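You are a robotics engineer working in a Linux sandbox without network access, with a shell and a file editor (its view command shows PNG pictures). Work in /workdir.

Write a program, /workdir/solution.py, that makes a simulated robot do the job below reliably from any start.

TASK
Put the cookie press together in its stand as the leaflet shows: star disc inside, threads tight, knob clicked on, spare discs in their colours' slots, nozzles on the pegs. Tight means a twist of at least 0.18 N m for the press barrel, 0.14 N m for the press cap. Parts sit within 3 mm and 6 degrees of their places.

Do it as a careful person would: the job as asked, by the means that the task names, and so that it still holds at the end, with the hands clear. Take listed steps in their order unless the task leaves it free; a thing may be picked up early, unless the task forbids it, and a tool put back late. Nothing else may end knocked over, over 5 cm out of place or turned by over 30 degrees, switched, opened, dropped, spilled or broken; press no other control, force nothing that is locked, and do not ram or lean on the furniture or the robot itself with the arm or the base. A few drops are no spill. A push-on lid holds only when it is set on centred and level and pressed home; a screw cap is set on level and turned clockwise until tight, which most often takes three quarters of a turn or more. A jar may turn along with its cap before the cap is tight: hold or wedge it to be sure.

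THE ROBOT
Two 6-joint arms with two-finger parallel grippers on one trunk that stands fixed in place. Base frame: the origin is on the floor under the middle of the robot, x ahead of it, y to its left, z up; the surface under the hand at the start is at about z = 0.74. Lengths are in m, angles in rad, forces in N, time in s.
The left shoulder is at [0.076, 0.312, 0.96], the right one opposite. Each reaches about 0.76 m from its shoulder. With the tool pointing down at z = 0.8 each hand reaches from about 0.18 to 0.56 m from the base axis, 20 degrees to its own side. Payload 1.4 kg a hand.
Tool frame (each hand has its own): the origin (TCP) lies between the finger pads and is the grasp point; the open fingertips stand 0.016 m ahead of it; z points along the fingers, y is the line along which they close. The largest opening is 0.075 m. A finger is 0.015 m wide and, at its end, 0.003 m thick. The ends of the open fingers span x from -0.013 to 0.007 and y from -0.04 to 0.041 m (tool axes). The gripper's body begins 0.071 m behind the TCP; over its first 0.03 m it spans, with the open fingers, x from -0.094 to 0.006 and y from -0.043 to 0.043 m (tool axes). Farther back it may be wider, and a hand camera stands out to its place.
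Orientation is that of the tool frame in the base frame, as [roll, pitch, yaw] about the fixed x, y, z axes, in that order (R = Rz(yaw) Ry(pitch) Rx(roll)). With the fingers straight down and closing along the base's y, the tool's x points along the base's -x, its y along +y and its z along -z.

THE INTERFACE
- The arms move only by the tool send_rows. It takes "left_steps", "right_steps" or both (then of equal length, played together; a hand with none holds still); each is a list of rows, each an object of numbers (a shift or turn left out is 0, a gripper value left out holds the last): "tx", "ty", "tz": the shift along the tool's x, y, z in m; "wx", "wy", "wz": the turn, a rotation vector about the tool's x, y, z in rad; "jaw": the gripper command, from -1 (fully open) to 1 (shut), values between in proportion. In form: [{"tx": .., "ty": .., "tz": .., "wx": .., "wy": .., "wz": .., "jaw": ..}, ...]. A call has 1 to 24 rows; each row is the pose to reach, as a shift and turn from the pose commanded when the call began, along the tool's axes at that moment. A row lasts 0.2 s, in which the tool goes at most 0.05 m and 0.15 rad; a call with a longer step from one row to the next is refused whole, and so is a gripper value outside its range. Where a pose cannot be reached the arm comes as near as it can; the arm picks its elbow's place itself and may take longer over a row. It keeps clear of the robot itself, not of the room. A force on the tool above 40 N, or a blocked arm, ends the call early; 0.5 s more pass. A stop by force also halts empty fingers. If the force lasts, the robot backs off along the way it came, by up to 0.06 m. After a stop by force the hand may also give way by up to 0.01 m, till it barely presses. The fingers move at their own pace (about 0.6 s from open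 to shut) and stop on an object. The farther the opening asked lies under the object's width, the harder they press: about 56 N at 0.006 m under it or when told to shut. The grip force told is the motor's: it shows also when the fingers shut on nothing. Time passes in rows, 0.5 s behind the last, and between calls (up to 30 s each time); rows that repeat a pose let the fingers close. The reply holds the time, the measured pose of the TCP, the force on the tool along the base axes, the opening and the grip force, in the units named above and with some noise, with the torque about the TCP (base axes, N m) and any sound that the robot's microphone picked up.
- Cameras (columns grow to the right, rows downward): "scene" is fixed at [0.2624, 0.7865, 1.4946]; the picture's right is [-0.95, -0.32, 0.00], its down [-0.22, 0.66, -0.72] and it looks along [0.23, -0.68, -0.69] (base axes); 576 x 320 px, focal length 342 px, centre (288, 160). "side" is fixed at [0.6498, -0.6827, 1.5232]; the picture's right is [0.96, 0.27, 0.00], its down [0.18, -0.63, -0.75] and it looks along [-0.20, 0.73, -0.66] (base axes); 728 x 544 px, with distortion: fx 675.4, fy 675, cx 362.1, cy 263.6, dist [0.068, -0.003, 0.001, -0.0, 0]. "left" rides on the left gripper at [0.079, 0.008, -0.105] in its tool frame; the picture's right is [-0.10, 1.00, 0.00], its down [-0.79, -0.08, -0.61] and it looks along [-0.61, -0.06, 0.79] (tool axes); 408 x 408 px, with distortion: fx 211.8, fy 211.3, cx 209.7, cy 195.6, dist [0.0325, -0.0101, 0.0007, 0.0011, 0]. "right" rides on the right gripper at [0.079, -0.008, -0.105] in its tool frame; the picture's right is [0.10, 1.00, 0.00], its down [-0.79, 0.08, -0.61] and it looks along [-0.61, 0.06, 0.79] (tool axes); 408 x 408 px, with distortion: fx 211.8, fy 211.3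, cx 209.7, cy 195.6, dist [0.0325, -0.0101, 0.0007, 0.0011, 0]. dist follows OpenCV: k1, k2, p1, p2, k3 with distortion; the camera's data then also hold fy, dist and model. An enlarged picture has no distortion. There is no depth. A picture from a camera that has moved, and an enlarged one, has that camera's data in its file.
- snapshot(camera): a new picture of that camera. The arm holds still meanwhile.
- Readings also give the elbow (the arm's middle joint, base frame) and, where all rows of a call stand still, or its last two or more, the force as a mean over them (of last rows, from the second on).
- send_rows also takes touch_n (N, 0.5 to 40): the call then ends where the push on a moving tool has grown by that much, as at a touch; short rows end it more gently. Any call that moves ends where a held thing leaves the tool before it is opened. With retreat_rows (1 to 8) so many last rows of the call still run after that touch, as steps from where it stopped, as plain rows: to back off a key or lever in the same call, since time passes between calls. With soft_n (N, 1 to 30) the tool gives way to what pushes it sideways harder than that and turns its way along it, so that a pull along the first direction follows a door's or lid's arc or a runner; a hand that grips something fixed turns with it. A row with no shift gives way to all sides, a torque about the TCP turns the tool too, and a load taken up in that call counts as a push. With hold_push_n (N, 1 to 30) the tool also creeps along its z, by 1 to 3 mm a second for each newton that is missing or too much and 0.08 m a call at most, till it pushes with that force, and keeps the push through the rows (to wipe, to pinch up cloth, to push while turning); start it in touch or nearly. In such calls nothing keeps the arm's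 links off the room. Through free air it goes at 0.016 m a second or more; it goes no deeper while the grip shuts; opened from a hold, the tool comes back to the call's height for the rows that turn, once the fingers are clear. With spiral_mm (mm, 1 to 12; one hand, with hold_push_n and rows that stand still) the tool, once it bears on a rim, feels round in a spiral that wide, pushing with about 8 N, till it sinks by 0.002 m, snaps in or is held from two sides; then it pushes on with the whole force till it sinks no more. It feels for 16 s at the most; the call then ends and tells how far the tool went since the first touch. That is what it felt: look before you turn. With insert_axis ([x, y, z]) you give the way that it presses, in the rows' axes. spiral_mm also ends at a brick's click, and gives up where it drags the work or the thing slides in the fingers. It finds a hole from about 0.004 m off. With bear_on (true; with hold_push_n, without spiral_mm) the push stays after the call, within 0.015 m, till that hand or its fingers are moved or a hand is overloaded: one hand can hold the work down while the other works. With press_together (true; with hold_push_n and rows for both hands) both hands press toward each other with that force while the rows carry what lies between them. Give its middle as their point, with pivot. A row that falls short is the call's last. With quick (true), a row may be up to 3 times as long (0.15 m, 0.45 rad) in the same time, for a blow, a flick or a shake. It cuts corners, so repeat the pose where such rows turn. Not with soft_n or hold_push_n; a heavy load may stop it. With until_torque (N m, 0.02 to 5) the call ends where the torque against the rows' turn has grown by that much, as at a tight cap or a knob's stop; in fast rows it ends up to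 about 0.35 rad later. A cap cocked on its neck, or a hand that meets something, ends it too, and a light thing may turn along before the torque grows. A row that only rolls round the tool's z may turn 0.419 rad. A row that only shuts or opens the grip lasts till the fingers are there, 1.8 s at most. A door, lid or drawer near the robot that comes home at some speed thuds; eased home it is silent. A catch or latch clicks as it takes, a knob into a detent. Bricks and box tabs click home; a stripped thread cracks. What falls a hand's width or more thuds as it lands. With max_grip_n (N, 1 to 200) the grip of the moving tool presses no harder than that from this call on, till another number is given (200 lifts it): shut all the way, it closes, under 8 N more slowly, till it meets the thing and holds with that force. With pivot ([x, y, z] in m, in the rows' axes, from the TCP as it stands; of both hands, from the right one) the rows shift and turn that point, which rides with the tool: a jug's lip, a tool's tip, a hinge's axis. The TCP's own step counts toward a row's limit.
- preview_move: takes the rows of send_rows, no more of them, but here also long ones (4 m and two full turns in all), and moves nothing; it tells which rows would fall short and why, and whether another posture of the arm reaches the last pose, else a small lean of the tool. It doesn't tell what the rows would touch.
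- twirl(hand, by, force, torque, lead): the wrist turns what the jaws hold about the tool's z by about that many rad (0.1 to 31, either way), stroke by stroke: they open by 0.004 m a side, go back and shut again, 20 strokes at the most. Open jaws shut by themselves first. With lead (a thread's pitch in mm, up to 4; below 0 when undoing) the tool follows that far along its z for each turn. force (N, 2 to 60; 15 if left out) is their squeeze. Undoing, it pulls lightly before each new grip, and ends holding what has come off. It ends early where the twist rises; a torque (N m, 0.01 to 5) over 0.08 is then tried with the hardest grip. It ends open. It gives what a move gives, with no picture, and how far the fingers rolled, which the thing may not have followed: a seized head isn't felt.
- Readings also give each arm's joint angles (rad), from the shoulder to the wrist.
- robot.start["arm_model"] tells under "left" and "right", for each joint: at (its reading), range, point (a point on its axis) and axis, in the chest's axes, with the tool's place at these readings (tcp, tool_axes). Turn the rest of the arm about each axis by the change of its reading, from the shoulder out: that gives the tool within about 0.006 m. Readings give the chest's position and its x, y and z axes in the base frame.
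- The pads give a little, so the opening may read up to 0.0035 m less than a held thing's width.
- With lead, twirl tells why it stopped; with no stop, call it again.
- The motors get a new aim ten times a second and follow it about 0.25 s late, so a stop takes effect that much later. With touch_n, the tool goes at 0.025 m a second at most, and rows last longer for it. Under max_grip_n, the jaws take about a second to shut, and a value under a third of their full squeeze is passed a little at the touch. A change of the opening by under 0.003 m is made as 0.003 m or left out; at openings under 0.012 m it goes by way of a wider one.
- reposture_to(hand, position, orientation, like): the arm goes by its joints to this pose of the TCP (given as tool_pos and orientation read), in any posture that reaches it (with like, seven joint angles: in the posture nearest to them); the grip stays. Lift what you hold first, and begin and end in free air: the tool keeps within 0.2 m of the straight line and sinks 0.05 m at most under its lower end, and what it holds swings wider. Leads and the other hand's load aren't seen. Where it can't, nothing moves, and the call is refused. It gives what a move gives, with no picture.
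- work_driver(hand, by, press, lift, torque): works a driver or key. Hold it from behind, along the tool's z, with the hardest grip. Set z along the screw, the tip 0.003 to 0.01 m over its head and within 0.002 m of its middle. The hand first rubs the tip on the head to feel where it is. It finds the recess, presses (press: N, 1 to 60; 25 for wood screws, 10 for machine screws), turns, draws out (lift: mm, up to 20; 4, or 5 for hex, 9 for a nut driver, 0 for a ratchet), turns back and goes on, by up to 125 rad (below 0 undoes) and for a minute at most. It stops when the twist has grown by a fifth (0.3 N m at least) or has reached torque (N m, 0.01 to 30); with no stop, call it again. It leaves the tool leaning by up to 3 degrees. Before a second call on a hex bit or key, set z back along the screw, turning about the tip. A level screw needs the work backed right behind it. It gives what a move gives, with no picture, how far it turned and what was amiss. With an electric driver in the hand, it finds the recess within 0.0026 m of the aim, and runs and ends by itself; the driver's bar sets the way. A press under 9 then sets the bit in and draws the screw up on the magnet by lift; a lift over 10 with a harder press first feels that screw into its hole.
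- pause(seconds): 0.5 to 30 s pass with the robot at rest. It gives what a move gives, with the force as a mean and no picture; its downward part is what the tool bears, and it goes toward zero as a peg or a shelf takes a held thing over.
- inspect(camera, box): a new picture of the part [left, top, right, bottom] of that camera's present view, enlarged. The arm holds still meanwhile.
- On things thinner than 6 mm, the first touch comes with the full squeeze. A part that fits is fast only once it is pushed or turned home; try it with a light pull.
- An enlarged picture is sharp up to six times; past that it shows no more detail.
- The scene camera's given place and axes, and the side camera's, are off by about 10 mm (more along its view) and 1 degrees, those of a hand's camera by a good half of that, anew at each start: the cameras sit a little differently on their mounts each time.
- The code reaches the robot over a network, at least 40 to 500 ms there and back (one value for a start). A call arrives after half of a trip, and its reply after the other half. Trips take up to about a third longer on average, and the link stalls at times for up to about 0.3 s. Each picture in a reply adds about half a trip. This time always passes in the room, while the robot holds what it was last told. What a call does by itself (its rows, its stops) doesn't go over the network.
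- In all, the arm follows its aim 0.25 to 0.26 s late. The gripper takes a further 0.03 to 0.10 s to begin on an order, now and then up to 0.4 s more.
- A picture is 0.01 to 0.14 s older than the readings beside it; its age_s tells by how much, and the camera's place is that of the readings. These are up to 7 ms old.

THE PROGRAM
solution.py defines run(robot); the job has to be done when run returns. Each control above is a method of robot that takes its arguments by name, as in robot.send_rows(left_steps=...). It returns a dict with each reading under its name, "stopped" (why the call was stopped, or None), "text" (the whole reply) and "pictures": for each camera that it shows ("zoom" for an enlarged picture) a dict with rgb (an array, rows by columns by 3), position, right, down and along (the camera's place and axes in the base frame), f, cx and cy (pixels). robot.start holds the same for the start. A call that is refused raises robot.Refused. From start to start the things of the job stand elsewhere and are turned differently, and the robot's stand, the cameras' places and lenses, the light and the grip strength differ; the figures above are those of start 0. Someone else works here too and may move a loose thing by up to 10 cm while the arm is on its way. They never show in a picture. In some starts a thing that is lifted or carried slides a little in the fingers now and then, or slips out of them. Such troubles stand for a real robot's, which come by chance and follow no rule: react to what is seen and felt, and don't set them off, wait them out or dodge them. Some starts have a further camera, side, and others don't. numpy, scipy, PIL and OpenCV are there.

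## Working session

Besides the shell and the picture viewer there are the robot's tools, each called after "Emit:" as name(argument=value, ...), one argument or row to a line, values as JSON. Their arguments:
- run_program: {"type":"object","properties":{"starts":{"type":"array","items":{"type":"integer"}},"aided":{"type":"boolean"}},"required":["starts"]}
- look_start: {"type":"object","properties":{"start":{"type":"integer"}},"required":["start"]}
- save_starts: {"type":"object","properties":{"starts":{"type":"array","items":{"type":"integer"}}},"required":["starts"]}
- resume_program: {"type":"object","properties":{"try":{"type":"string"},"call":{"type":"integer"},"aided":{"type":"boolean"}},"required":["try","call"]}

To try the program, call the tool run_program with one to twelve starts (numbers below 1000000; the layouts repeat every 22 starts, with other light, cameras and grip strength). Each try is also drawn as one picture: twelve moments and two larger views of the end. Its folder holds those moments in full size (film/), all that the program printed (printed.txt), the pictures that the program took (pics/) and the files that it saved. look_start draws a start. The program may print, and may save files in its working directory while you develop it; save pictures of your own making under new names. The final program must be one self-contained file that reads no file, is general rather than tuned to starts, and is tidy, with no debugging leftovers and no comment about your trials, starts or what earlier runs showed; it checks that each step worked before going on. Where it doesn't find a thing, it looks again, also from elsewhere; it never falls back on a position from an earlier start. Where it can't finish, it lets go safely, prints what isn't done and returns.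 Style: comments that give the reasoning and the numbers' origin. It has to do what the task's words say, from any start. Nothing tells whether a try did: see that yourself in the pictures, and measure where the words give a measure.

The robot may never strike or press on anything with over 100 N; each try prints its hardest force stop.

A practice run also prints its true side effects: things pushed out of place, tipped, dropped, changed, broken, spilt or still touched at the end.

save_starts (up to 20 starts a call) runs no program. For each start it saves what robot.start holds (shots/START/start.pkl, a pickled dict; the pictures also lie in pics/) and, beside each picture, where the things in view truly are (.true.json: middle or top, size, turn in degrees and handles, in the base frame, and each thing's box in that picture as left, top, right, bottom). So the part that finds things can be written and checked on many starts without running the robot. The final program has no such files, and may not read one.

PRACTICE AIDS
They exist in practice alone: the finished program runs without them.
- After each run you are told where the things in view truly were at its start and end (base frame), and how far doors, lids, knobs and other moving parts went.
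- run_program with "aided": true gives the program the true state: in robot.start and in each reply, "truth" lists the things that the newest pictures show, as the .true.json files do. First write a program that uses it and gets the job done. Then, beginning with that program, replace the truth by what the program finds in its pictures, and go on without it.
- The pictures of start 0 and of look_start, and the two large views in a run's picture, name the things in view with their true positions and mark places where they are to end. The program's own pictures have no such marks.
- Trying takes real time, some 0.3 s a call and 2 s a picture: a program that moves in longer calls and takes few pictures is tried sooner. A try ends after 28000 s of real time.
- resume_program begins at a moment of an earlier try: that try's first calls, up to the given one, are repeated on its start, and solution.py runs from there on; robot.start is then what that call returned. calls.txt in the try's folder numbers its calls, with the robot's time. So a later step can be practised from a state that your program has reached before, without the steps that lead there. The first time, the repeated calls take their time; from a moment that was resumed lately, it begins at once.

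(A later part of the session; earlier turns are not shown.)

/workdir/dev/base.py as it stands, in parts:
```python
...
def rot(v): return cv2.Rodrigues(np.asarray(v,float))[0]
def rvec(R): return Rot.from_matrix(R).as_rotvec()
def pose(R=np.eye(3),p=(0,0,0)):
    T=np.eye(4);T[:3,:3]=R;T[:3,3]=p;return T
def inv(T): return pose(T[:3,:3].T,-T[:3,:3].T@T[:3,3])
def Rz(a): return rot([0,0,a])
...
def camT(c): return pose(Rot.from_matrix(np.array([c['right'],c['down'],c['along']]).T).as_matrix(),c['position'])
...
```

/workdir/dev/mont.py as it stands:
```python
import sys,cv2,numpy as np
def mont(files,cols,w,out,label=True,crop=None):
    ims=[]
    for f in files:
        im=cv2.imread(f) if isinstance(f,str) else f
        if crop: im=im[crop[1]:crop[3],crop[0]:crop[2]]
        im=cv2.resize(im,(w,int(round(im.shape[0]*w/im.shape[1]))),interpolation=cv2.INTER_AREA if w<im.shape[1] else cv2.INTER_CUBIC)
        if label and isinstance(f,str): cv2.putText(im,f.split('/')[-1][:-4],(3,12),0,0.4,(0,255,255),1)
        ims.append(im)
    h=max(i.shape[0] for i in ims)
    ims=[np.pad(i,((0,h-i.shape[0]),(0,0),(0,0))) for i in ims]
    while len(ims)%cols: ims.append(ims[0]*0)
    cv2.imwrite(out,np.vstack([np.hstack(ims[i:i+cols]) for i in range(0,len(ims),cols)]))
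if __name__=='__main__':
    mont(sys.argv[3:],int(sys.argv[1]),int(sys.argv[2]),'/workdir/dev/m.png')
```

```bash
cd /workdir; cat runs/006*/log.txt
```

```text
t: 3.1
left_tool_pos: [0.4357, 0.0357, 0.8456]
left_orientation: [-2.972, 0.181, -2.531]
left_wrist_force: [1.2, 0.1, -0.1]
left_torque: [0.03, -0.02, -0.05]
left_gripper_width: 0.075
left_gripper_force: 0.1
left_joint angles: [0.562, 0.663, 0.0, 1.473, 0.778, 1.67, 1.145]
left_elbow: [0.215, 0.203, 1.1681]
right_tool_pos: [0.2525, -0.4797, 0.9625]
right_orientation: [-3.135, -0.005, -3.142]
right_wrist_force: [0.0, 1.2, 0.2]
right_torque: [-0.02, 0.01, 0.03]
right_gripper_width: 0.075
right_gripper_force: 0.2
right_joint angles: [-0.644, 0.098, 0.0, 1.794, 1.25, 1.58, -0.644]
right_elbow: [0.0972, -0.3271, 1.2229]
left joints allow a turn about the tool's z of: [3.316, -0.873]
chest position: [0.0001, -0.0, 0.96]
chest axes: [[1.0, 0.0, 0.0], [0.0, 1.0, 0.0], [0.0, 0.0, 1.0]] dict_keys([])
left 1 3.1 [-2.94  0.3   3.99 -0.4  -0.28 -0.16] [1.2, 0.1, -0.1] 2.15 None
taken dict_keys(['stopped', 'text', 'taken', 'truth', 'pictures']) 0.4455533027648926
left 2 6.3 [ 1.13  1.16 -2.33  0.27  0.57  0.72] [2.1, -2.9, 0.7] 1.98 None
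left 3 8.5 [ 1.33 -1.19  4.12 -0.84 -0.04  0.79] [-4.0, 6.0, -0.3] 1.12 None
0.3042757511138916 {'zoom': {'position': array([0.3556, 0.0551, 0.9607]), 'right': array([0.9333, 0.275 , 0.2307]), 'down': array([ 0.1394, -0.87  ,  0.473 ]), 'along': array([ 0.3308, -0.4093, -0.8503]), 'f': 638.8, 'cx': 116.1, 'cy': 454.9, 'age_s': 0.034}}
left 4 13.2 [-1.19 -0.35 -4.65  0.63  0.52 -0.57] [2.7, -1.8, 0.2] 2.12 None
left 5 18.4 [-0.48 -0.48 -3.93  0.09  0.66  0.34] [1.9, -2.7, -0.3] 2.5 None
left 6 23.0 [ 0.03 -1.75  2.19 -0.08 -0.21 -0.6 ] [-0.1, -0.2, 0.4] 2.11 None
left 7 27.2 [-0.02  1.4  -2.15  0.35  0.5   0.63] [1.8, -1.5, -1.3] 2.03 None
0.32091188430786133 {'zoom': {'position': array([0.3265, 0.1901, 0.9102]), 'right': array([ 0.7904, -0.0997,  0.6045]), 'down': array([-0.5603, -0.5169,  0.6472]), 'along': array([ 0.248 , -0.8503, -0.4644]), 'f': 638.1, 'cx': 178.7, 'cy': 464.1, 'age_s': 0.032}}
left 8 30.9 [-0.8   0.14  2.2   0.   -0.58 -0.75] [-4.0, 2.7, -1.1] 1.6 None
left 9 33.5 [-0.96 -0.47 -1.68  0.31  0.24  0.12] [3.4, -2.1, -1.0] 1.31 None
left 10 36.1 [-2.59 -1.03  0.36 -0.44 -0.22 -0.82] [-7.0, 3.5, -2.9] 1.32 None
left 11 38.5 [-2.12 -1.48 -4.38  0.08  0.87 -0.52] [3.3, -1.2, 0.4] 1.28 None
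left 12 42.5 [ 0.13 -0.1  -3.77 -0.05  0.63  0.5 ] [3.1, -3.3, -0.6] 2.35 None
left 13 44.3 [ 0.34  0.13 -0.24  0.38  0.16  0.3 ] [0.0, -1.6, 0.8] 1.04 None
left 14 47.9 [ 1.43 -1.49  4.3  -0.5  -0.25 -0.3 ] [0.5, 0.9, 0.6] 2.0 None
0 1 48.9 [0.3255 0.0239 0.8791] [ 1.13 -0.59  3.   -0.39 -0.15 -0.21] [-2.8, 1.9, 1.4] 0.55
0 1 49.7 [0.325  0.0236 0.8786] [-0.37 -0.89  2.5  -0.39 -0.15 -0.32] [-0.2, 1.4, 0.3] 0.53
0 1 50.5 [0.3254 0.0243 0.8778] [-0.97 -0.19  1.7  -0.17 -0.1  -0.21] [0.2, 1.6, -0.6] 0.61
0 1 51.3 [0.3258 0.0249 0.8772] [-1.57  0.41  1.1  -0.09 -0.04 -0.15] [-2.8, 1.8, -0.4] 0.5
0 1 52.2 [0.3258 0.0254 0.8758] [-2.57  0.91 -0.3   0.09  0.13 -0.05] [-1.9, 2.0, 1.6] 0.51
0 1 53.0 [0.3268 0.0262 0.876 ] [-2.57  1.71 -0.1   0.09  0.13  0.  ] [-1.5, 1.7, -0.1] 0.53
0 -1 53.8 [0.3266 0.0259 0.8761] [-1.77  1.41  0.    0.09  0.13  0.  ] [-1.7, -0.3, 0.3] 0.6
0 -1 54.7 [0.3264 0.0257 0.8761] [-0.97  1.21  0.    0.09  0.13  0.  ] [-1.6, 0.2, -0.7] 0.57
0 -1 55.5 [0.3255 0.0249 0.8759] [-0.87  0.41 -0.2   0.02  0.06 -0.23] [0.5, 0.5, -1.1] 0.55
0 -1 56.3 [0.3254 0.0247 0.876 ] [ 0.03  0.21 -0.1   0.02  0.06 -0.23] [0.5, -0.4, 0.5] 0.68
0 -1 57.1 [0.3247 0.0239 0.8761] [ 0.33 -0.59  0.   -0.06  0.15 -0.23] [1.4, 0.3, -0.6] 0.59
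0 -1 58.0 [0.3242 0.0234 0.8761] [ 0.83 -1.09  0.   -0.06  0.15 -0.34] [1.5, 0.3, -0.6] 0.57
0 -1 58.8 [0.3236 0.0231 0.8762] [ 1.23 -1.39  0.1  -0.06  0.15 -0.34] [0.7, -1.4, -0.5] 0.55
0 -1 59.6 [0.3231 0.023  0.8759] [ 1.73 -1.49 -0.2  -0.06  0.15 -0.34] [0.5, -0.1, 0.1] 0.54
0 -1 60.4 [0.3223 0.0229 0.8756] [ 1.93 -1.59 -0.5   0.05  0.17 -0.4 ] [2.2, -1.7, -1.5] 0.54
0 -1 61.2 [0.3204 0.0236 0.8742] [ 1.03 -0.89 -1.9   0.12  0.31 -0.37] [2.1, -1.8, -0.8] 0.53
1 1 62.1 [0.3204 0.0236 0.8745] [ 1.03 -1.89 -1.6   0.12  0.31 -0.37] [2.2, -0.4, -1.7] 0.62
1 1 62.9 [0.3208 0.0244 0.8759] [ 1.43 -2.09 -0.2  -0.02  0.1  -0.34] [1.7, -1.3, -0.2] 0.59
1 1 63.8 [0.3198 0.0259 0.8745] [ 0.43 -1.59 -1.6   0.2   0.22 -0.31] [1.6, -1.2, -1.3] 0.65
1 1 64.6 [0.3201 0.0275 0.8736] [ 0.73 -0.99 -2.5   0.35  0.35 -0.19] [1.7, -3.3, -1.7] 0.58
1 1 65.5 [0.3195 0.0284 0.8737] [ 0.13 -1.09 -2.4   0.35  0.35 -0.19] [1.4, -2.1, -0.9] 0.57
1 1 66.3 [0.319  0.0289 0.8739] [-0.37 -1.59 -2.2   0.35  0.35 -0.19] [0.1, -1.8, 0.0] 0.58
1 -1 67.1 [0.319  0.029  0.8738] [-0.37 -0.49 -2.3   0.35  0.35 -0.19] [0.0, -2.4, -0.6] 0.66
1 -1 67.9 [0.3185 0.0284 0.8739] [-0.87 -0.09 -2.2   0.27  0.29 -0.25] [-0.9, -0.4, -1.0] 0.55
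1 -1 68.8 [0.3183 0.0284 0.8738] [-1.07  0.91 -2.3   0.27  0.29 -0.36] [-1.3, 0.2, -2.0] 0.58
1 -1 69.6 [0.3183 0.0284 0.8739] [-1.07  1.91 -2.2   0.27  0.29 -0.36] [0.4, 0.1, -0.8] 0.56
1 -1 70.4 [0.318  0.0279 0.8739] [-1.37  2.41 -2.2   0.27  0.29 -0.36] [-0.4, 1.3, -1.0] 0.57
1 -1 71.2 [0.3184 0.0266 0.8751] [-0.97  2.11 -1.    0.16  0.27 -0.37] [0.5, 2.2, -1.1] 0.62
1 -1 72.0 [0.3188 0.0251 0.8762] [-0.57  1.61  0.1  -0.06  0.15 -0.46] [-0.8, 1.3, 0.0] 0.54
1 -1 72.9 [0.3187 0.0244 0.8764] [-0.67  1.91  0.3  -0.06  0.15 -0.46] [-0.1, 1.9, 0.0] 0.67
1 -1 73.7 [0.3182 0.0226 0.8762] [-1.17  1.11  0.1  -0.1   0.04 -0.52] [-1.0, 2.0, -0.1] 0.52
1 -1 74.5 [0.3189 0.0212 0.877 ] [-0.47  0.71  0.9  -0.13  0.01 -0.43] [-1.5, 4.3, -0.9] 0.53
2 1 75.3 [0.3188 0.0208 0.8774] [-0.57  0.31  0.3  -0.13  0.01 -0.43] [-0.6, 2.1, -1.3] 0.51
2 1 76.2 [0.319  0.0211 0.8773] [-0.37  0.61 -0.8  -0.06  0.07 -0.37] [-0.8, 1.2, -1.2] 0.55
2 1 77.0 [0.319  0.0207 0.8773] [-0.37  0.21 -1.8  -0.06  0.07 -0.37] [0.0, 0.7, -1.4] 0.57
2 1 77.8 [0.3192 0.0206 0.8778] [-0.17  0.11 -2.3   0.05  0.17 -0.4 ] [-0.9, 0.9, -0.4] 0.58
2 1 78.6 [0.3187 0.0209 0.8776] [-0.67  0.41 -3.5   0.12  0.31 -0.37] [0.0, 0.1, -0.9] 0.64
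2 1 79.4 [0.3176 0.022  0.8767] [-1.77  1.51 -5.4   0.49  0.56 -0.44] [-0.1, 0.5, -1.4] 0.56
2 -1 80.3 [0.3176 0.022  0.8767] [-1.77  1.51 -4.4   0.49  0.56 -0.44] [0.3, 0.4, -0.3] 0.55
2 -1 81.1 [0.3176 0.022  0.8768] [-1.77  1.51 -3.3   0.49  0.56 -0.44] [0.4, -0.1, -0.4] 0.56
2 -1 81.9 [0.3176 0.0219 0.8767] [-1.77  1.41 -2.4   0.49  0.56 -0.44] [-0.4, 0.0, 0.3] 0.56
2 -1 82.7 [0.3184 0.0211 0.8773] [-0.97  0.61 -0.8   0.31  0.39 -0.42] [0.3, -0.7, 0.0] 0.56
2 -1 83.5 [0.3182 0.021  0.8774] [-1.17  0.51  0.3   0.31  0.39 -0.42] [-0.2, 0.2, 0.4] 0.6
2 -1 84.4 [0.3188 0.0204 0.8779] [-0.57 -0.09  1.8   0.01  0.21 -0.4 ] [-0.4, 0.0, 0.5] 0.69
2 -1 85.2 [0.3195 0.0198 0.8776] [ 0.13 -0.69  2.5  -0.1   0.04 -0.4 ] [0.0, 1.1, 1.5] 0.66
2 -1 86.0 [0.3191 0.0197 0.8772] [-0.27 -0.79  3.1  -0.17  0.05 -0.43] [0.0, 0.4, 1.7] 0.6
2 -1 86.9 [0.3196 0.0195 0.8765] [ 0.23 -0.99  3.4  -0.21  0.02 -0.4 ] [0.6, 0.3, 2.3] 0.61
2 -1 87.7 [0.3196 0.0196 0.8762] [ 0.23 -0.89  4.1  -0.2  -0.06 -0.43] [-1.1, 0.6, 1.8] 0.59
t: 93.9
left_tool_pos: [0.27, 0.4451, 0.992]
left_orientation: [3.134, 0.003, -3.135]
left_wrist_force: [-1.1, -0.6, -0.3]
left_torque: [-0.04, 0.0, 0.04]
left_gripper_width: 0.075
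left_gripper_force: 0.1
left_joint angles: [-0.517, 0.072, 0.0, 1.703, 1.36, 1.576, -0.511]
left_elbow: [0.094, 0.3192, 1.2231]
right_tool_pos: [0.3375, -0.0082, 0.8832]
right_orientation: [2.587, 0.627, 2.81]
right_wrist_force: [-1.9, -3.3, 0.8]
right_torque: [-0.01, 0.02, 0.07]
right_gripper_width: 0.075
right_gripper_force: 0.2
right_joint angles: [0.833, 0.099, 0.0, 2.334, -0.072, 1.822, 0.874]
right_elbow: [0.0911, -0.2661, 1.223]
right joints allow a turn about the tool's z of: [1.047, -2.967]
chest position: [0.0001, -0.0, 0.96]
chest axes: [[1.0, 0.0, 0.0], [0.0, 1.0, 0.0], [0.0, 0.0, 1.0]] dict_keys([])
right 1 93.9 [-0.66 -1.39  0.89  0.03  0.38  0.29] [-1.9, -3.3, 0.8] 2.34 None
taken dict_keys(['stopped', 'text', 'taken', 'truth', 'pictures']) 0.47398972511291504
right 2 96.9 [-1.    0.16  1.22  0.1  -0.43  0.05] [-3.5, -1.7, 0.6] 2.01 None
right 3 98.9 [ 0.11  0.2   2.27  0.44 -0.2   0.46] [-2.6, -4.6, 0.2] 1.14 None
0.3669705390930176 {'zoom': {'position': array([ 0.302 , -0.0172,  0.8927]), 'right': array([-0.5339,  0.8088, -0.2462]), 'down': array([0.0876, 0.3426, 0.9354]), 'along': array([ 0.841 ,  0.4779, -0.2539]), 'f': 638.5, 'cx': 150.3, 'cy': 527.4, 'age_s': 0.022}}
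right 4 102.0 [-2.41 -0.76 -0.27 -0.34 -0.46  0.5 ] [-0.6, -0.4, -0.6] 1.63 None
right 5 106.4 [-1.28  1.13  2.87  0.03 -0.47 -0.09] [-7.7, -4.3, -0.8] 3.12 None
right 6 108.2 [-3.8   1.82 -7.02 -0.31  1.05  0.73] [4.8, 3.9, -0.1] 1.17 None
right 7 110.4 [-0.17  1.09  1.31 -0.33 -0.64  0.52] [-8.1, -2.9, -1.2] 1.35 None
0.34958958625793457 {'zoom': {'position': array([ 0.4175, -0.116 ,  0.9554]), 'right': array([-0.6138,  0.7029,  0.3593]), 'down': array([0.6355, 0.1698, 0.7533]), 'along': array([ 0.4686,  0.6907, -0.5509]), 'f': 639.2, 'cx': 116.4, 'cy': 495.6, 'age_s': 0.031}}
right 8 114.5 [ 0.1  -0.75 -4.04 -0.42  0.93 -0.15] [1.3, 1.0, -1.9] 2.28 None
right 9 116.4 [-0.62 -1.12  0.7   0.61  0.32  0.05] [-3.1, -5.9, -0.2] 1.06 None
right 10 120.8 [-1.95  0.55 -5.61 -1.01  0.51  0.24] [1.5, 1.9, 0.0] 2.52 None
right 11 123.4 [ 0.1  -0.27  1.13  0.12 -0.32  0.01] [-5.1, -1.7, -1.3] 1.72 None
right 12 125.8 [ 0.16 -0.25 -5.21 -0.79  0.27  0.14] [1.7, 1.1, 0.2] 1.59 None
right 13 127.8 [-1.34 -2.28  0.49  0.12  0.47 -0.17] [0.0, -0.7, 0.9] 1.3 None
right 14 129.6 [-1.04  1.23  1.8   0.15 -0.53 -0.05] [-4.8, -2.0, -0.8] 1.18 None
0 1 130.6 [0.4481 0.0094 0.8626] [-1.34  0.03  1.4  -0.01 -0.34 -0.33] [-1.4, -0.2, -0.5] 0.57
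0 1 131.4 [0.4488 0.0092 0.8626] [-1.64 -0.17  1.4  -0.03 -0.27 -0.3 ] [-2.4, -1.0, -1.2] 0.53
0 1 132.2 [0.4497 0.01   0.8631] [-1.74  0.63  1.9  -0.01 -0.34 -0.33] [-3.7, -1.5, -1.4] 0.53
0 1 133.0 [0.4509 0.0098 0.8635] [-1.54  0.43  2.3  -0.03 -0.38 -0.25] [-3.7, -0.9, -0.6] 0.52
0 1 133.8 [0.451  0.0097 0.8638] [-2.44  0.33  2.6  -0.01 -0.34 -0.33] [-3.1, -1.5, -0.3] 0.51
0 1 134.7 [0.4523 0.0098 0.8639] [-2.14  0.43  2.7  -0.   -0.45 -0.28] [-3.3, -2.0, -0.1] 0.55
0 -1 135.5 [0.4522 0.01   0.864 ] [-1.24  0.63  2.8  -0.   -0.45 -0.28] [-2.4, -1.9, -0.9] 0.67
0 -1 136.3 [0.4521 0.0102 0.8642] [-0.34  0.83  3.    0.05 -0.48 -0.28] [-1.2, -0.6, -0.3] 0.56
0 -1 137.1 [0.4522 0.0101 0.8642] [ 0.76  0.73  3.   -0.   -0.45 -0.28] [0.4, 0.0, 0.6] 0.58
0 -1 138.0 [0.4521 0.0101 0.8641] [ 1.66  0.73  2.9  -0.   -0.45 -0.28] [1.3, 0.3, 0.3] 0.56
0 -1 138.8 [0.4508 0.0091 0.8618] [ 1.36 -0.27  0.6  -0.13 -0.21 -0.3 ] [1.9, 1.3, 0.5] 0.51
0 -1 139.6 [0.45   0.0087 0.8613] [ 1.56 -0.67  0.1  -0.29 -0.02 -0.29] [3.5, 2.5, 0.0] 0.49
0 -1 140.4 [0.4479 0.0088 0.8588] [ 0.46 -0.57 -2.4  -0.35  0.23 -0.17] [2.8, 0.0, 0.1] 0.52
0 -1 141.3 [0.4464 0.0083 0.8569] [-0.04 -1.07 -4.3  -0.52  0.39 -0.2 ] [1.6, 1.2, -0.3] 0.52
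0 -1 142.1 [0.4456 0.0078 0.8554] [ 0.16 -1.57 -5.8  -0.53  0.5  -0.08] [2.2, 2.3, -0.2] 0.51
0 -1 142.9 [0.4448 0.008  0.8546] [ 0.36 -1.37 -6.6  -0.63  0.55 -0.08] [3.5, 1.2, -0.3] 0.64
```

```bash
cd /workdir; ls runs/006*/pics/*.png | tr '\n' ' ' | sed 's#runs/006_start2/pics/##g'; python3 dev/mont.py 5 300 $(ls runs/006*/pics/*_left.png | sed -n 2,11p); cp dev/m.png dev/m1.png; python3 dev/mont.py 3 520 $(ls runs/006*/pics/*_zoom.png | sed -n '1,2p;4,5p;7,8p')
```

```text
000_left.png 000_right.png 000_scene.png 000_side.png 002_left.png 005_left.png 007_left.png 008_zoom.png 009_zoom.png 010_zoom.png 013_left.png 016_left.png 018_left.png 021_left.png 022_zoom.png 023_zoom.png 024_zoom.png 026_left.png 029_left.png 031_left.png 033_left.png 036_left.png 039_left.png 041_left.png 100_right.png 103_right.png 105_right.png 106_zoom.png 107_zoom.png 108_zoom.png 110_right.png 113_right.png 116_right.png 118_right.png 119_zoom.png 120_zoom.png 121_zoom.png 124_right.png 126_right.png 129_right.png 131_right.png 133_right.png 136_right.png 138_right.png 
```

View /workdir/dev/m1.png

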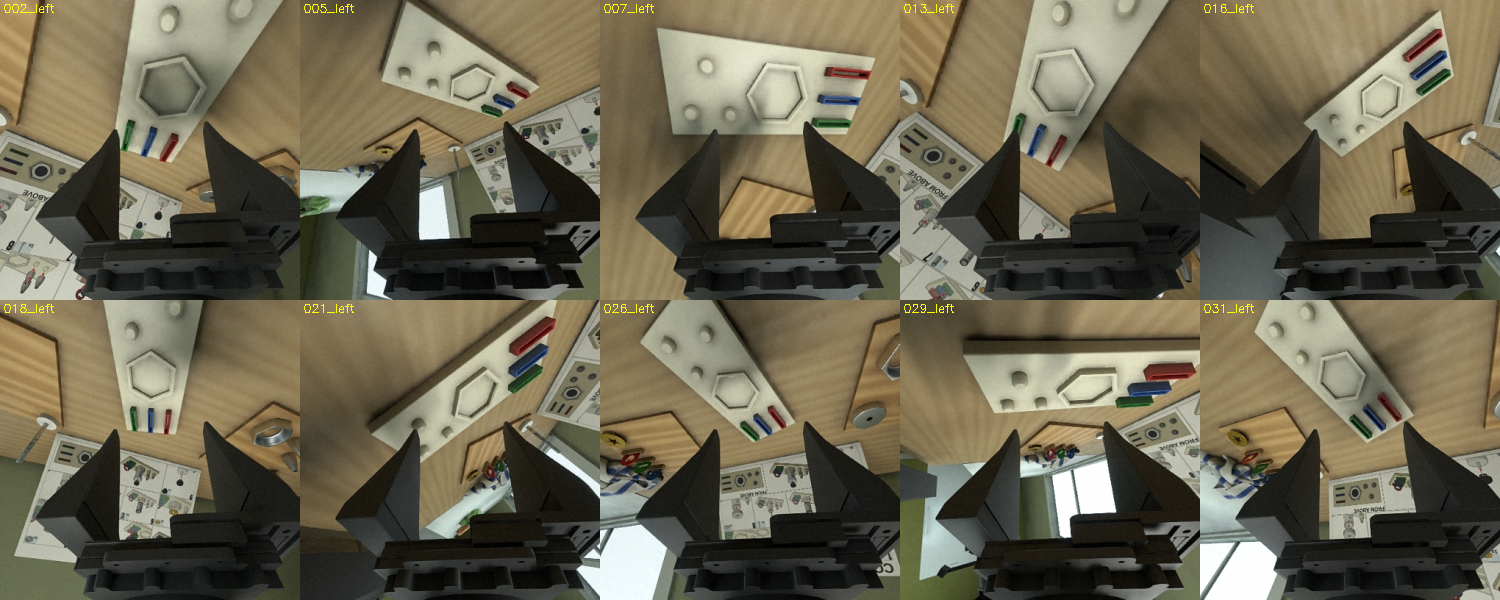

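View /workdir/dev/m.png

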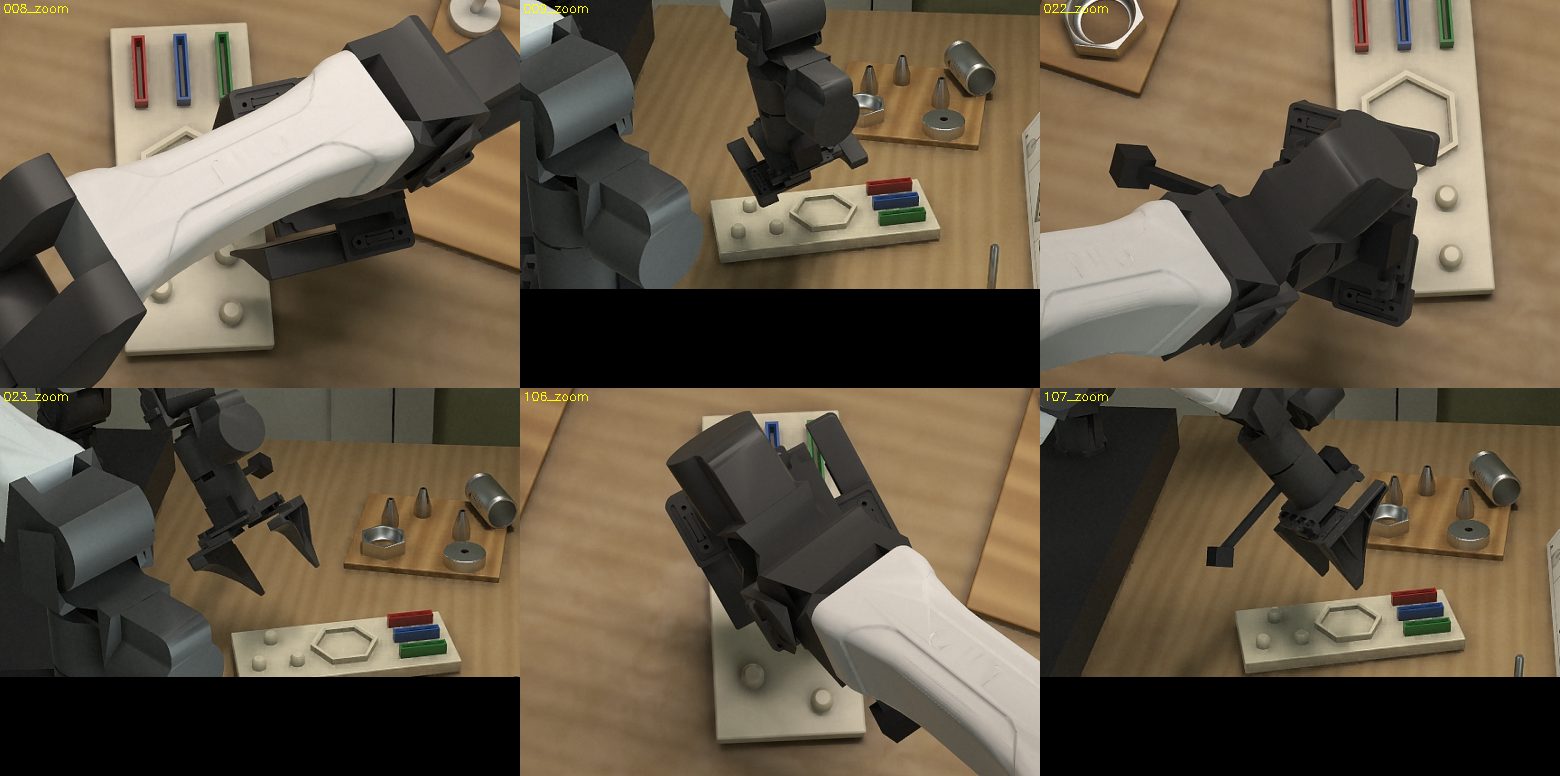

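```bash
cd /workdir; cat > dev/vis0.py <<'E'
from base import *
import json,glob
from scipy.spatial import ConvexHull
from scipy.ndimage import map_coordinates
from scipy.optimize import least_squares
class View:
    def __init__(s,f):
        c=json.load(open(f[:-4]+'.json')); s.name=f
        s.c={k:(np.array(v) if isinstance(v,list) else v) for k,v in c.items()}
        im=cv2.imread(f)[...,::-1]
        s.K=np.array([[c['f'],0,c['cx']-.5],[0,c.get('fy',c['f']),c['cy']-.5],[0,0,1]])
        if 'dist' in c: im=cv2.undistort(im,s.K,np.array(c['dist'],float))
        s.rgb=np.ascontiguousarray(im); s.T0=camT(s.c); s.T=s.T0.copy()
        s.im=cv2.GaussianBlur(s.rgb.astype(np.float32),(0,0),.7)
    def proj(s,P,T=None):
        T=s.T if T is None else T
        X=(P-T[:3,3])@T[:3,:3]
        return X[...,:2]/np.maximum(X[...,2:],1e-3)*[s.K[0,0],s.K[1,1]]+s.K[:2,2]
    def ray(s,u): 
        u=np.asarray(u,float);return np.concatenate([(u-s.K[:2,2])/[s.K[0,0],s.K[1,1]],np.ones(u.shape[:-1]+(1,))],-1)@s.T[:3,:3].T
    def drop(s,u,z):
        r=s.ray(u);return s.T[:3,3]+r*((z-s.T[2,3])/r[...,2])[...,None]
    def samp(s,U): return cv2.remap(s.im,U[...,0].astype(np.float32),U[...,1].astype(np.float32),cv2.INTER_LINEAR,borderMode=cv2.BORDER_REPLICATE)
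def hull(P): return np.unique(np.round(ConvexHull(P).equations,6),axis=0)
def hidden(C,P,hulls,eps=2e-4):
    out=np.zeros(len(P),bool)
    for H in hulls:
        a=H[:,:3]@C+H[:,3]+eps; b=(P-C)@H[:,:3].T
        t=-a/np.where(np.abs(b)<1e-12,1e-12,b)
        out|=np.maximum(np.where(b<0,t,0).max(1),0)<np.minimum(np.where(b>=0,t,1).min(1),1)
    return out
def seg(a,b,n):
    a=np.array(a,float);b=np.array(b,float);t=((np.arange(n)+1)/(n+1))[:,None]
    return np.hstack([a+(b-a)*t,np.tile((b-a)/np.linalg.norm(b-a),(n,1))])
def loop(xy,z,n): return np.vstack([seg([*xy[i],z],[*xy[i-1],z],n[i%len(n)]) for i in range(len(xy))])
def rect(x,y,a,b): return np.array([[x-a,y-b],[x+a,y-b],[x+a,y+b],[x-a,y+b]])
def ngon(x,y,r,n): a=np.arange(n)*2*np.pi/n; return np.c_[x+r*np.cos(a),y+r*np.sin(a)]
def prism(xy,z0,z1): return np.array([[*p,z] for p in xy for z in(z0,z1)])
def circ(x,y,z,r,n): a=np.arange(n)*2*np.pi/n; return np.c_[x+r*np.cos(a),y+r*np.sin(a),a*0+z,-np.sin(a),np.cos(a),0*a]
def tf(T,P): return P@T[:3,:3].T+T[:3,3]
def search(v,E,rng,T=None):
    u=v.proj(E[:,:3],T);t=v.proj(E[:,:3]+1e-4*E[:,3:6],T)-u;t/=np.linalg.norm(t,axis=1)[:,None]+1e-12;n=t[:,::-1]*[1,-1]
    o=np.arange(-rng-.5,rng+.6,.5)
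    S=sum(v.samp(u[:,None]+n[:,None]*o[:,None]+t[:,None]*k) for k in(-1,0,1))/3
    G=np.linalg.norm(S[:,2:]-S[:,:-2],axis=2);o=o[1:-1]
    pk=(G[:,1:-1]>G[:,:-2])&(G[:,1:-1]>=G[:,2:])
    sc=np.where(pk,np.sqrt(G[:,1:-1])*np.exp(-.5*(o[1:-1]/(rng*.6))**2),0);i=sc.argmax(1)+1;r=np.arange(len(u))
    a,b,c=G[r,i-1],G[r,i],G[r,i+1];d=o[i]+.25*(a-c)/(a-2*b+c-1e-9)
    H,W=v.rgb.shape[:2]
    ok=(sc.max(1)>0)&(b>6)&(u>4).all(1)&(u<[W-5,H-5]).all(1)
    return u+n*d[:,None],n,ok
def draw(v,E,k=2,T=None,col=(255,0,255),im=None):
    if im is None: im=cv2.resize(v.rgb[...,::-1],None,fx=k,fy=k,interpolation=cv2.INTER_CUBIC)
    for u in v.proj(E[:,:3],T):
        if np.abs(u).max()<3000: cv2.circle(im,tuple(np.round(((u+.5)*k-.5)*16).astype(int)),14,col,-1,cv2.LINE_AA,4)
    return im
E
cat > dev/t2.py <<'E'
from vis0 import *
v=View('/workdir/runs/004_start2/pics/002_zoom.png')
px=np.array([[265,56],[468,47],[509,527],[286,537.]])
ob=np.array([[.13,.055,.016],[.13,-.055,.016],[-.13,-.055,.016],[-.13,.055,.016]])
S=pose(Rz(15*D),[.438,.05,.74]);v.T=inv(S)@v.T
T0=v.T.copy()
def f(x):
    v.T=pose(rot(x[:3])@T0[:3,:3],T0[:3,3]+x[3:]);return np.r_[(v.proj(ob)-px).ravel(),x[:3]*50,x[3:]*100]
r=least_squares(f,np.zeros(6));print(r.x,r.fun)
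for n,p,z in [('hexo',[(378,201),(452,233),(454,313),(386,353),(313,318),(310,240)],.024),('hexi',[(379,213),(441,239),(445,308),(385,342),(322,313),(320,246)],.024),('peg',[(438,384),(340,439),(445,473)],.032),('red',[(296,67),(316,66),(321,160),(300,161),(301,71),(315,158)],.032),('blue',[(358,64),(385,158)],.032),('green',[(420,61),(448,155)],.032)]:
    print(n,v.drop(np.array(p,float),z)[:,:2].round(4).tolist())
E
cd dev; python3 t2.py; python3 mont.py 4 408 ../runs/006*/pics/{010,024,108,121}_zoom.png
```

```text
[ 0.0036 -0.0027  0.0146 -0.0004 -0.      0.0059] [-0.6084 -0.1551  0.4554  0.2637  0.1045 -0.0807  0.036  -0.0276  0.1785 -0.1338  0.7276 -0.0397 -0.0011  0.5852]
hexo [[0.041, -0.0005], [0.0217, -0.0375], [-0.0214, -0.0353], [-0.0409, 0.0005], [-0.0208, 0.0364], [0.0212, 0.0358]]
hexi [[0.0344, -0.0006], [0.0187, -0.0316], [-0.0185, -0.031], [-0.0351, 0.0006], [-0.0183, 0.0317], [0.0177, 0.0309]]
peg [[-0.0604, -0.0239], [-0.0861, 0.0264], [-0.1054, -0.0241]]
red [[0.1155, 0.0387], [0.1156, 0.0281], [0.0621, 0.0282], [0.062, 0.0391], [0.1131, 0.0361], [0.0634, 0.0312]]
blue [[0.1157, 0.0058], [0.0617, -0.0051]]
green [[0.116, -0.027], [0.0619, -0.0379]]
```

View /workdir/dev/m.png

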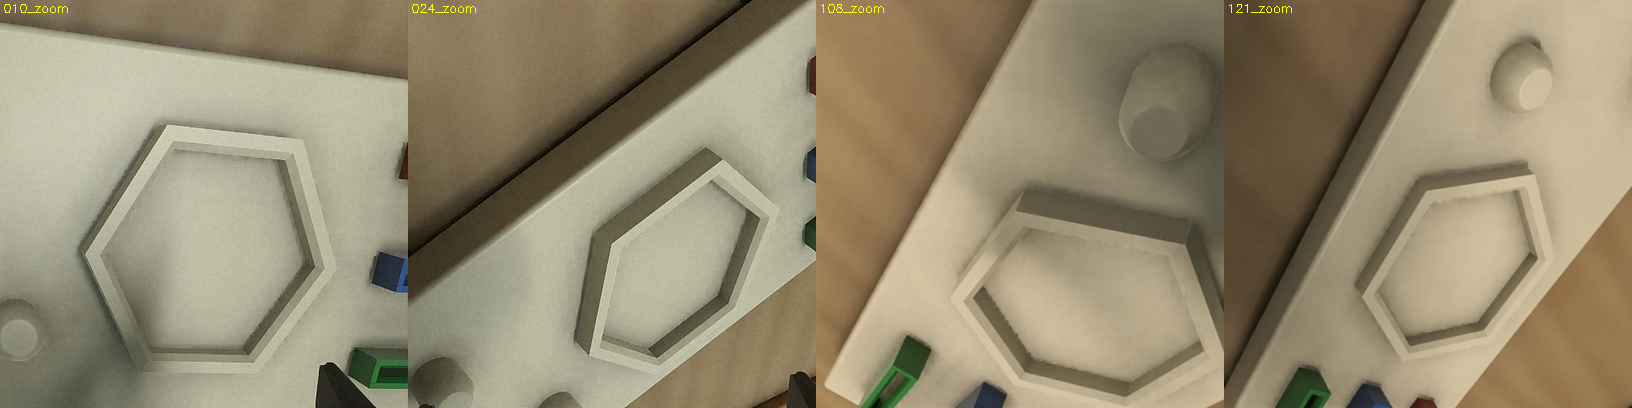

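```bash
cd /workdir/dev; cat > standfit.py <<'E'
from vis0 import *
from mont import mont
P0=dict(zb=.016,zh=.024,ro=.041,ri=.035,sx=.089,sy=.033,sa=.027,sb=.0053,ia=.0245,ib=.0025,zs=.030,zp=.032,rt=.0055,rp=.009,p1x=-.060,p1y=-.024,p2x=-.086,p2y=.026,p3x=-.105,p3y=-.024)
def model(p):
    E=[loop(rect(0,0,.1297,.0547),p['zb'],[12,24]),loop(ngon(0,0,p['ro'],6),p['zh'],[6]),loop(ngon(0,0,p['ri'],6),p['zh'],[6])]
    for k in(-1,0,1):
        R=rect(p['sx'],k*p['sy'],p['sa'],p['sb'])
        E+=[loop(R,p['zs'],[2,7]),loop(R,p['zb'],[2,7]),loop(rect(p['sx'],k*p['sy'],p['ia'],p['ib']),p['zs'],[1,4])]+[seg([*c,p['zb']],[*c,p['zs']],2) for c in R]
    for k in '123': E.append(circ(p[f'p{k}x'],p[f'p{k}y'],p['zp'],p['rt'],10))
    return np.vstack(E)
def hulls(p):
    H=[hull(prism(rect(0,0,.1297,.0547),0,p['zb']))]+[hull(prism(rect(p['sx'],k*p['sy'],p['sa'],p['sb']),0,p['zs'])) for k in(-1,0,1)]+[hull(prism(ngon(0,0,p['ro'],6),0,p['zh']))]
    return H+[hull(prism(ngon(p[f'p{k}x'],p[f'p{k}y'],p['rp'],8),0,p['zp'])) for k in '123']
def coarse(v,E,rng):
    best=(-1,None)
    gx=cv2.Sobel(cv2.GaussianBlur(v.im,(0,0),1.5),-1,1,0);gy=cv2.Sobel(cv2.GaussianBlur(v.im,(0,0),1.5),-1,0,1)
    H,W=gx.shape[:2];o=np.arange(-rng,rng+1,2);c=E[:,:3].mean(0)
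    for roll in np.arange(-6,6.1,1.5)*D:
      for sc in(-.04,-.02,0,.02,.04):
        T=v.T@pose(Rz(roll));T[:3,3]+=sc*(c-T[:3,3])
        u=v.proj(E[:,:3],T);t=v.proj(E[:,:3]+1e-4*E[:,3:6],T)-u;t/=np.linalg.norm(t,axis=1)[:,None]
        ok=(u>0).all(1)&(u<[W,H]).all(1);u=u[ok];t=t[ok]
        X=np.clip(np.round(u[:,0,None,None]+o[None,None,:]).astype(int),0,W-1);Y=np.clip(np.round(u[:,1,None,None]+o[None,:,None]).astype(int),0,H-1)
        a,b=gx[Y,X],gy[Y,X];tx,ty=t[:,0,None,None,None],t[:,1,None,None,None]
        n2=((a*ty-b*tx)**2).sum(-1);t2=((a*tx+b*ty)**2).sum(-1)
        S=((n2-t2)/(n2+t2+50**2)).mean(0);j,i=np.unravel_index(S.argmax(),S.shape)
        if S[j,i]>best[0]:
            m=u.mean(0);r0=v.ray(m);r1=v.ray(m+[o[i],o[j]]);w=np.cross(r1,r0)/np.linalg.norm(r0)/np.linalg.norm(r1)
            best=(S[j,i],pose(rot(w)@T[:3,:3],T[:3,3]))
    v.T=best[1];return best[0]
def mv(T,x): return pose(rot(x[:3])@T[:3,:3],T[:3,3]+x[3:6])
def vis(v,E,H):
    ok=~hidden(v.T[:3,3],E[:,:3],H)
    if getattr(v,'mask',None) is not None:
        u=np.clip(v.proj(E[:,:3]).round().astype(int),0,407);ok&=~v.mask[u[:,1],u[:,0]]
    return ok
def refine(v,E,H,rs=(10,6,4,3,2)):
    for r in rs:
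        e=E[vis(v,E,H)];m,n,ok=search(v,e,r);e,m,n=e[ok],m[ok],n[ok]
        f=lambda x:np.r_[((v.proj(e[:,:3],mv(v.T,x))-m)*n).sum(1),x[:3]*10,x[3:]*100]
        s=least_squares(f,np.zeros(6),loss='cauchy',f_scale=r/6,x_scale=[1,1,1,.2,.2,.2]);v.T=mv(v.T,s.x)
    return (np.abs(s.fun[:-6])<.7).mean()
def load(run,S):
    V=[]
    for h in('left','right'):
        vs=[View(f) for f in sorted(glob.glob(f'{run}/pics/*_{h}.png'))]
        mask=cv2.dilate((np.median([v.rgb.max(2) for v in vs],0)<70).astype(np.uint8),np.ones((9,9)))>0
        for v in vs[1:]: v.mask=mask;v.h=h;v.T=inv(S)@v.T0;V.append(v)
    return V
if __name__=='__main__':
    S=pose(Rz(15*D),[.438,.05,.74]);run='/workdir/runs/006_start2';V=load(run,S)
    p=dict(P0);E=model(p);H=hulls(p);G=[]
    for v in V:
        c=coarse(v,E[vis(v,E,H)],26);q=refine(v,E,H)
        d=inv(v.T0)@S@v.T;print(v.name[-13:],round(c,2),round(q,2),rvec(d[:3,:3])/D,d[:3,3]*1000)
        if q>.6:G.append(v)
    for a,b in[('010','007'),('024','021'),('108','105'),('121','118')]:
        z=View(f'{run}/pics/{a}_zoom.png');z.T=[v for v in V if b+'_' in v.name][0].T.copy();print(refine(z,E,H));G.append(z)
    z=View('/workdir/runs/004_start2/pics/002_zoom.png');z.T=inv(S)@z.T;coarse(z,E[vis(z,E,H)],40);print(refine(z,E,H));G.append(z)
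    keys=list(p)
    for r in(3,2,2,1.5):
        E=model(p);H=hulls(p);Js=[]
        dE=[(model({**p,k:p[k]+1e-5})-E)[:,:3] for k in keys];A=np.eye(len(keys))*1e4;g=np.zeros(len(keys))
        for v in G:
            refine(v,E,H,(r,))
            i=np.where(vis(v,E,H))[0];m,n,ok=search(v,E[i],r);i,m,n=i[ok],m[ok],n[ok]
            res=lambda P,T:((v.proj(P,T)-m)*n).sum(1)
            r0=res(E[i,:3],v.T);w=1/np.sqrt(1+(r0/.7)**2)
            Jc=np.array([(res(E[i,:3],mv(v.T,x))-r0)/1e-5 for x in np.eye(6)*1e-5]).T*w[:,None]
            Jp=np.array([(res(E[i,:3]+d[i],v.T)-r0)/1e-5 for d in dE]).T*w[:,None]
            N=np.eye(len(i))-Jc@np.linalg.pinv(Jc);A+=Jp.T@N@Jp;g+=Jp.T@N@(r0*w)
        for k,d in zip(keys,-np.linalg.solve(A,g)): p[k]+=d
        print({k:round(float(x)*1000,2) for k,x in p.items()})
    mont([draw(v,E[vis(v,E,H)],2) for v in G[2:4]+G[-5:-1]],3,600,'m.png')
    pickle.dump([(v.name,v.h,v.T0,S@v.T) for v in G[:-5]],open('cams6.pkl','wb'))
E
python3 standfit.py
```

```text
/002_left.png 0.6 0.72 [ 2.4274  4.6492 -1.3304] [-6.2292  9.1819 15.6844]
/005_left.png 0.63 0.75 [ 4.3221  1.6745 -2.743 ] [ 0.4962 -1.9661  3.8575]
/007_left.png 0.71 0.76 [ 3.999   0.7237 -3.6714] [ 1.4991 -1.7745  4.9717]
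/013_left.png 0.6 0.76 [ 2.4238  5.9426 -1.5796] [-13.9311   8.3435  12.0832]
/016_left.png 0.66 0.76 [ 1.2434 -0.5864 -5.1557] [-11.7991 -11.0328   2.5524]
/018_left.png 0.67 0.77 [ 2.8586  4.1747 -0.8477] [-6.5618  4.6863 11.9309]
/021_left.png 0.59 0.68 [ 3.5042 -0.5314 -6.3183] [-6.8571 -6.7061  5.3061]
/026_left.png 0.62 0.8 [ 3.6587  2.4427 -2.7928] [-3.4335  2.5098  6.1041]
/029_left.png 0.61 0.68 [ 2.9206  1.0078 -5.3273] [-6.9437 -5.8301 -1.1241]
/031_left.png 0.68 0.78 [ 4.3709  2.4749 -3.9505] [-6.1902  6.8383  4.3601]
/033_left.png 0.65 0.79 [ 2.5516  5.1281 -1.605 ] [-12.761    8.0981   8.5605]
/036_left.png 0.61 0.79 [ 3.311  -0.4313 -3.3861] [-0.8821 -9.5107  4.3551]
/039_left.png 0.66 0.77 [ 2.7343  0.7554 -4.9813] [-8.5657 -5.5622  2.2208]
/041_left.png 0.65 0.75 [1.6971 4.0662 0.6646] [-0.7239  1.2999 20.3978]
100_right.png 0.45 0.54 [  4.6943  -1.3129 -10.6385] [-0.3558  5.2124 -6.5867]
103_right.png 0.56 0.69 [ 4.0689  6.7348 -3.0892] [-26.534   -9.7831  -4.1086]
105_right.png 0.43 0.59 [ 7.592   4.6722 -7.4965] [-24.836    6.9018   3.5677]
110_right.png 0.51 0.72 [ 2.5918  1.9048 -8.3217] [-21.3232  -0.1365   7.7597]
113_right.png 0.55 0.55 [ 4.9508  3.7687 -0.6436] [-8.6831  3.7116 -3.2518]
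116_right.png 0.5 0.59 [ 4.5587  2.6451 -2.4551] [-7.5698 -2.7406 -2.173 ]
118_right.png 0.62 0.75 [ 4.9588  3.3907 -3.4458] [-19.2689  -2.351   -4.1359]
124_right.png 0.58 0.68 [ 3.3563  9.1144 -1.9628] [-23.6218  -9.2775   7.0524]
126_right.png 0.58 0.76 [ 2.6273  8.986  -4.793 ] [-28.2838 -14.6119   2.2121]
129_right.png 0.43 0.56 [  6.755   -1.981  -10.4573] [-0.1799  8.0122 -4.8361]
131_right.png 0.58 0.79 [ 3.8418  5.2349 -3.1825] [-23.1224  -3.3957  -2.7964]
133_right.png 0.61 0.75 [ 4.9865  2.3347 -4.4835] [-17.6917   6.4539  -0.8222]
136_right.png 0.45 0.59 [ 7.5248  3.4856 -6.5074] [-21.2261   8.613   -1.673 ]
138_right.png 0.54 0.59 [ 4.478   0.8625 -3.1092] [-3.3233 -2.6752 -3.8261]
0.5
0.7931034482758621
0.6153846153846154
0.8148148148148148
0.7686832740213523
{'zb': 16.53, 'zh': 24.08, 'ro': 41.01, 'ri': 34.92, 'sx': 88.82, 'sy': 33.04, 'sa': 27.26, 'sb': 5.21, 'ia': 25.28, 'ib': 2.76, 'zs': 30.45, 'zp': 30.95, 'rt': 5.47, 'rp': 9.0, 'p1x': -59.98, 'p1y': -24.09, 'p2x': -85.44, 'p2y': 25.97, 'p3x': -105.11, 'p3y': -24.01}
{'zb': 16.8, 'zh': 24.17, 'ro': 41.01, 'ri': 34.84, 'sx': 88.62, 'sy': 33.04, 'sa': 27.54, 'sb': 5.18, 'ia': 25.47, 'ib': 2.91, 'zs': 30.61, 'zp': 30.42, 'rt': 5.46, 'rp': 9.0, 'p1x': -60.1, 'p1y': -24.0, 'p2x': -85.19, 'p2y': 26.01, 'p3x': -105.11, 'p3y': -24.0}
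{'zb': 16.88, 'zh': 24.2, 'ro': 41.01, 'ri': 34.75, 'sx': 88.48, 'sy': 33.05, 'sa': 27.69, 'sb': 5.17, 'ia': 25.59, 'ib': 3.03, 'zs': 30.63, 'zp': 30.3, 'rt': 5.45, 'rp': 9.0, 'p1x': -60.11, 'p1y': -23.99, 'p2x': -85.1, 'p2y': 26.02, 'p3x': -105.08, 'p3y': -24.01}
{'zb': 16.9, 'zh': 24.24, 'ro': 41.01, 'ri': 34.64, 'sx': 88.41, 'sy': 33.05, 'sa': 27.76, 'sb': 5.16, 'ia': 25.63, 'ib': 3.05, 'zs': 30.6, 'zp': 30.28, 'rt': 5.45, 'rp': 9.0, 'p1x': -60.12, 'p1y': -23.98, 'p2x': -85.11, 'p2y': 26.02, 'p3x': -105.09, 'p3y': -24.02}
```

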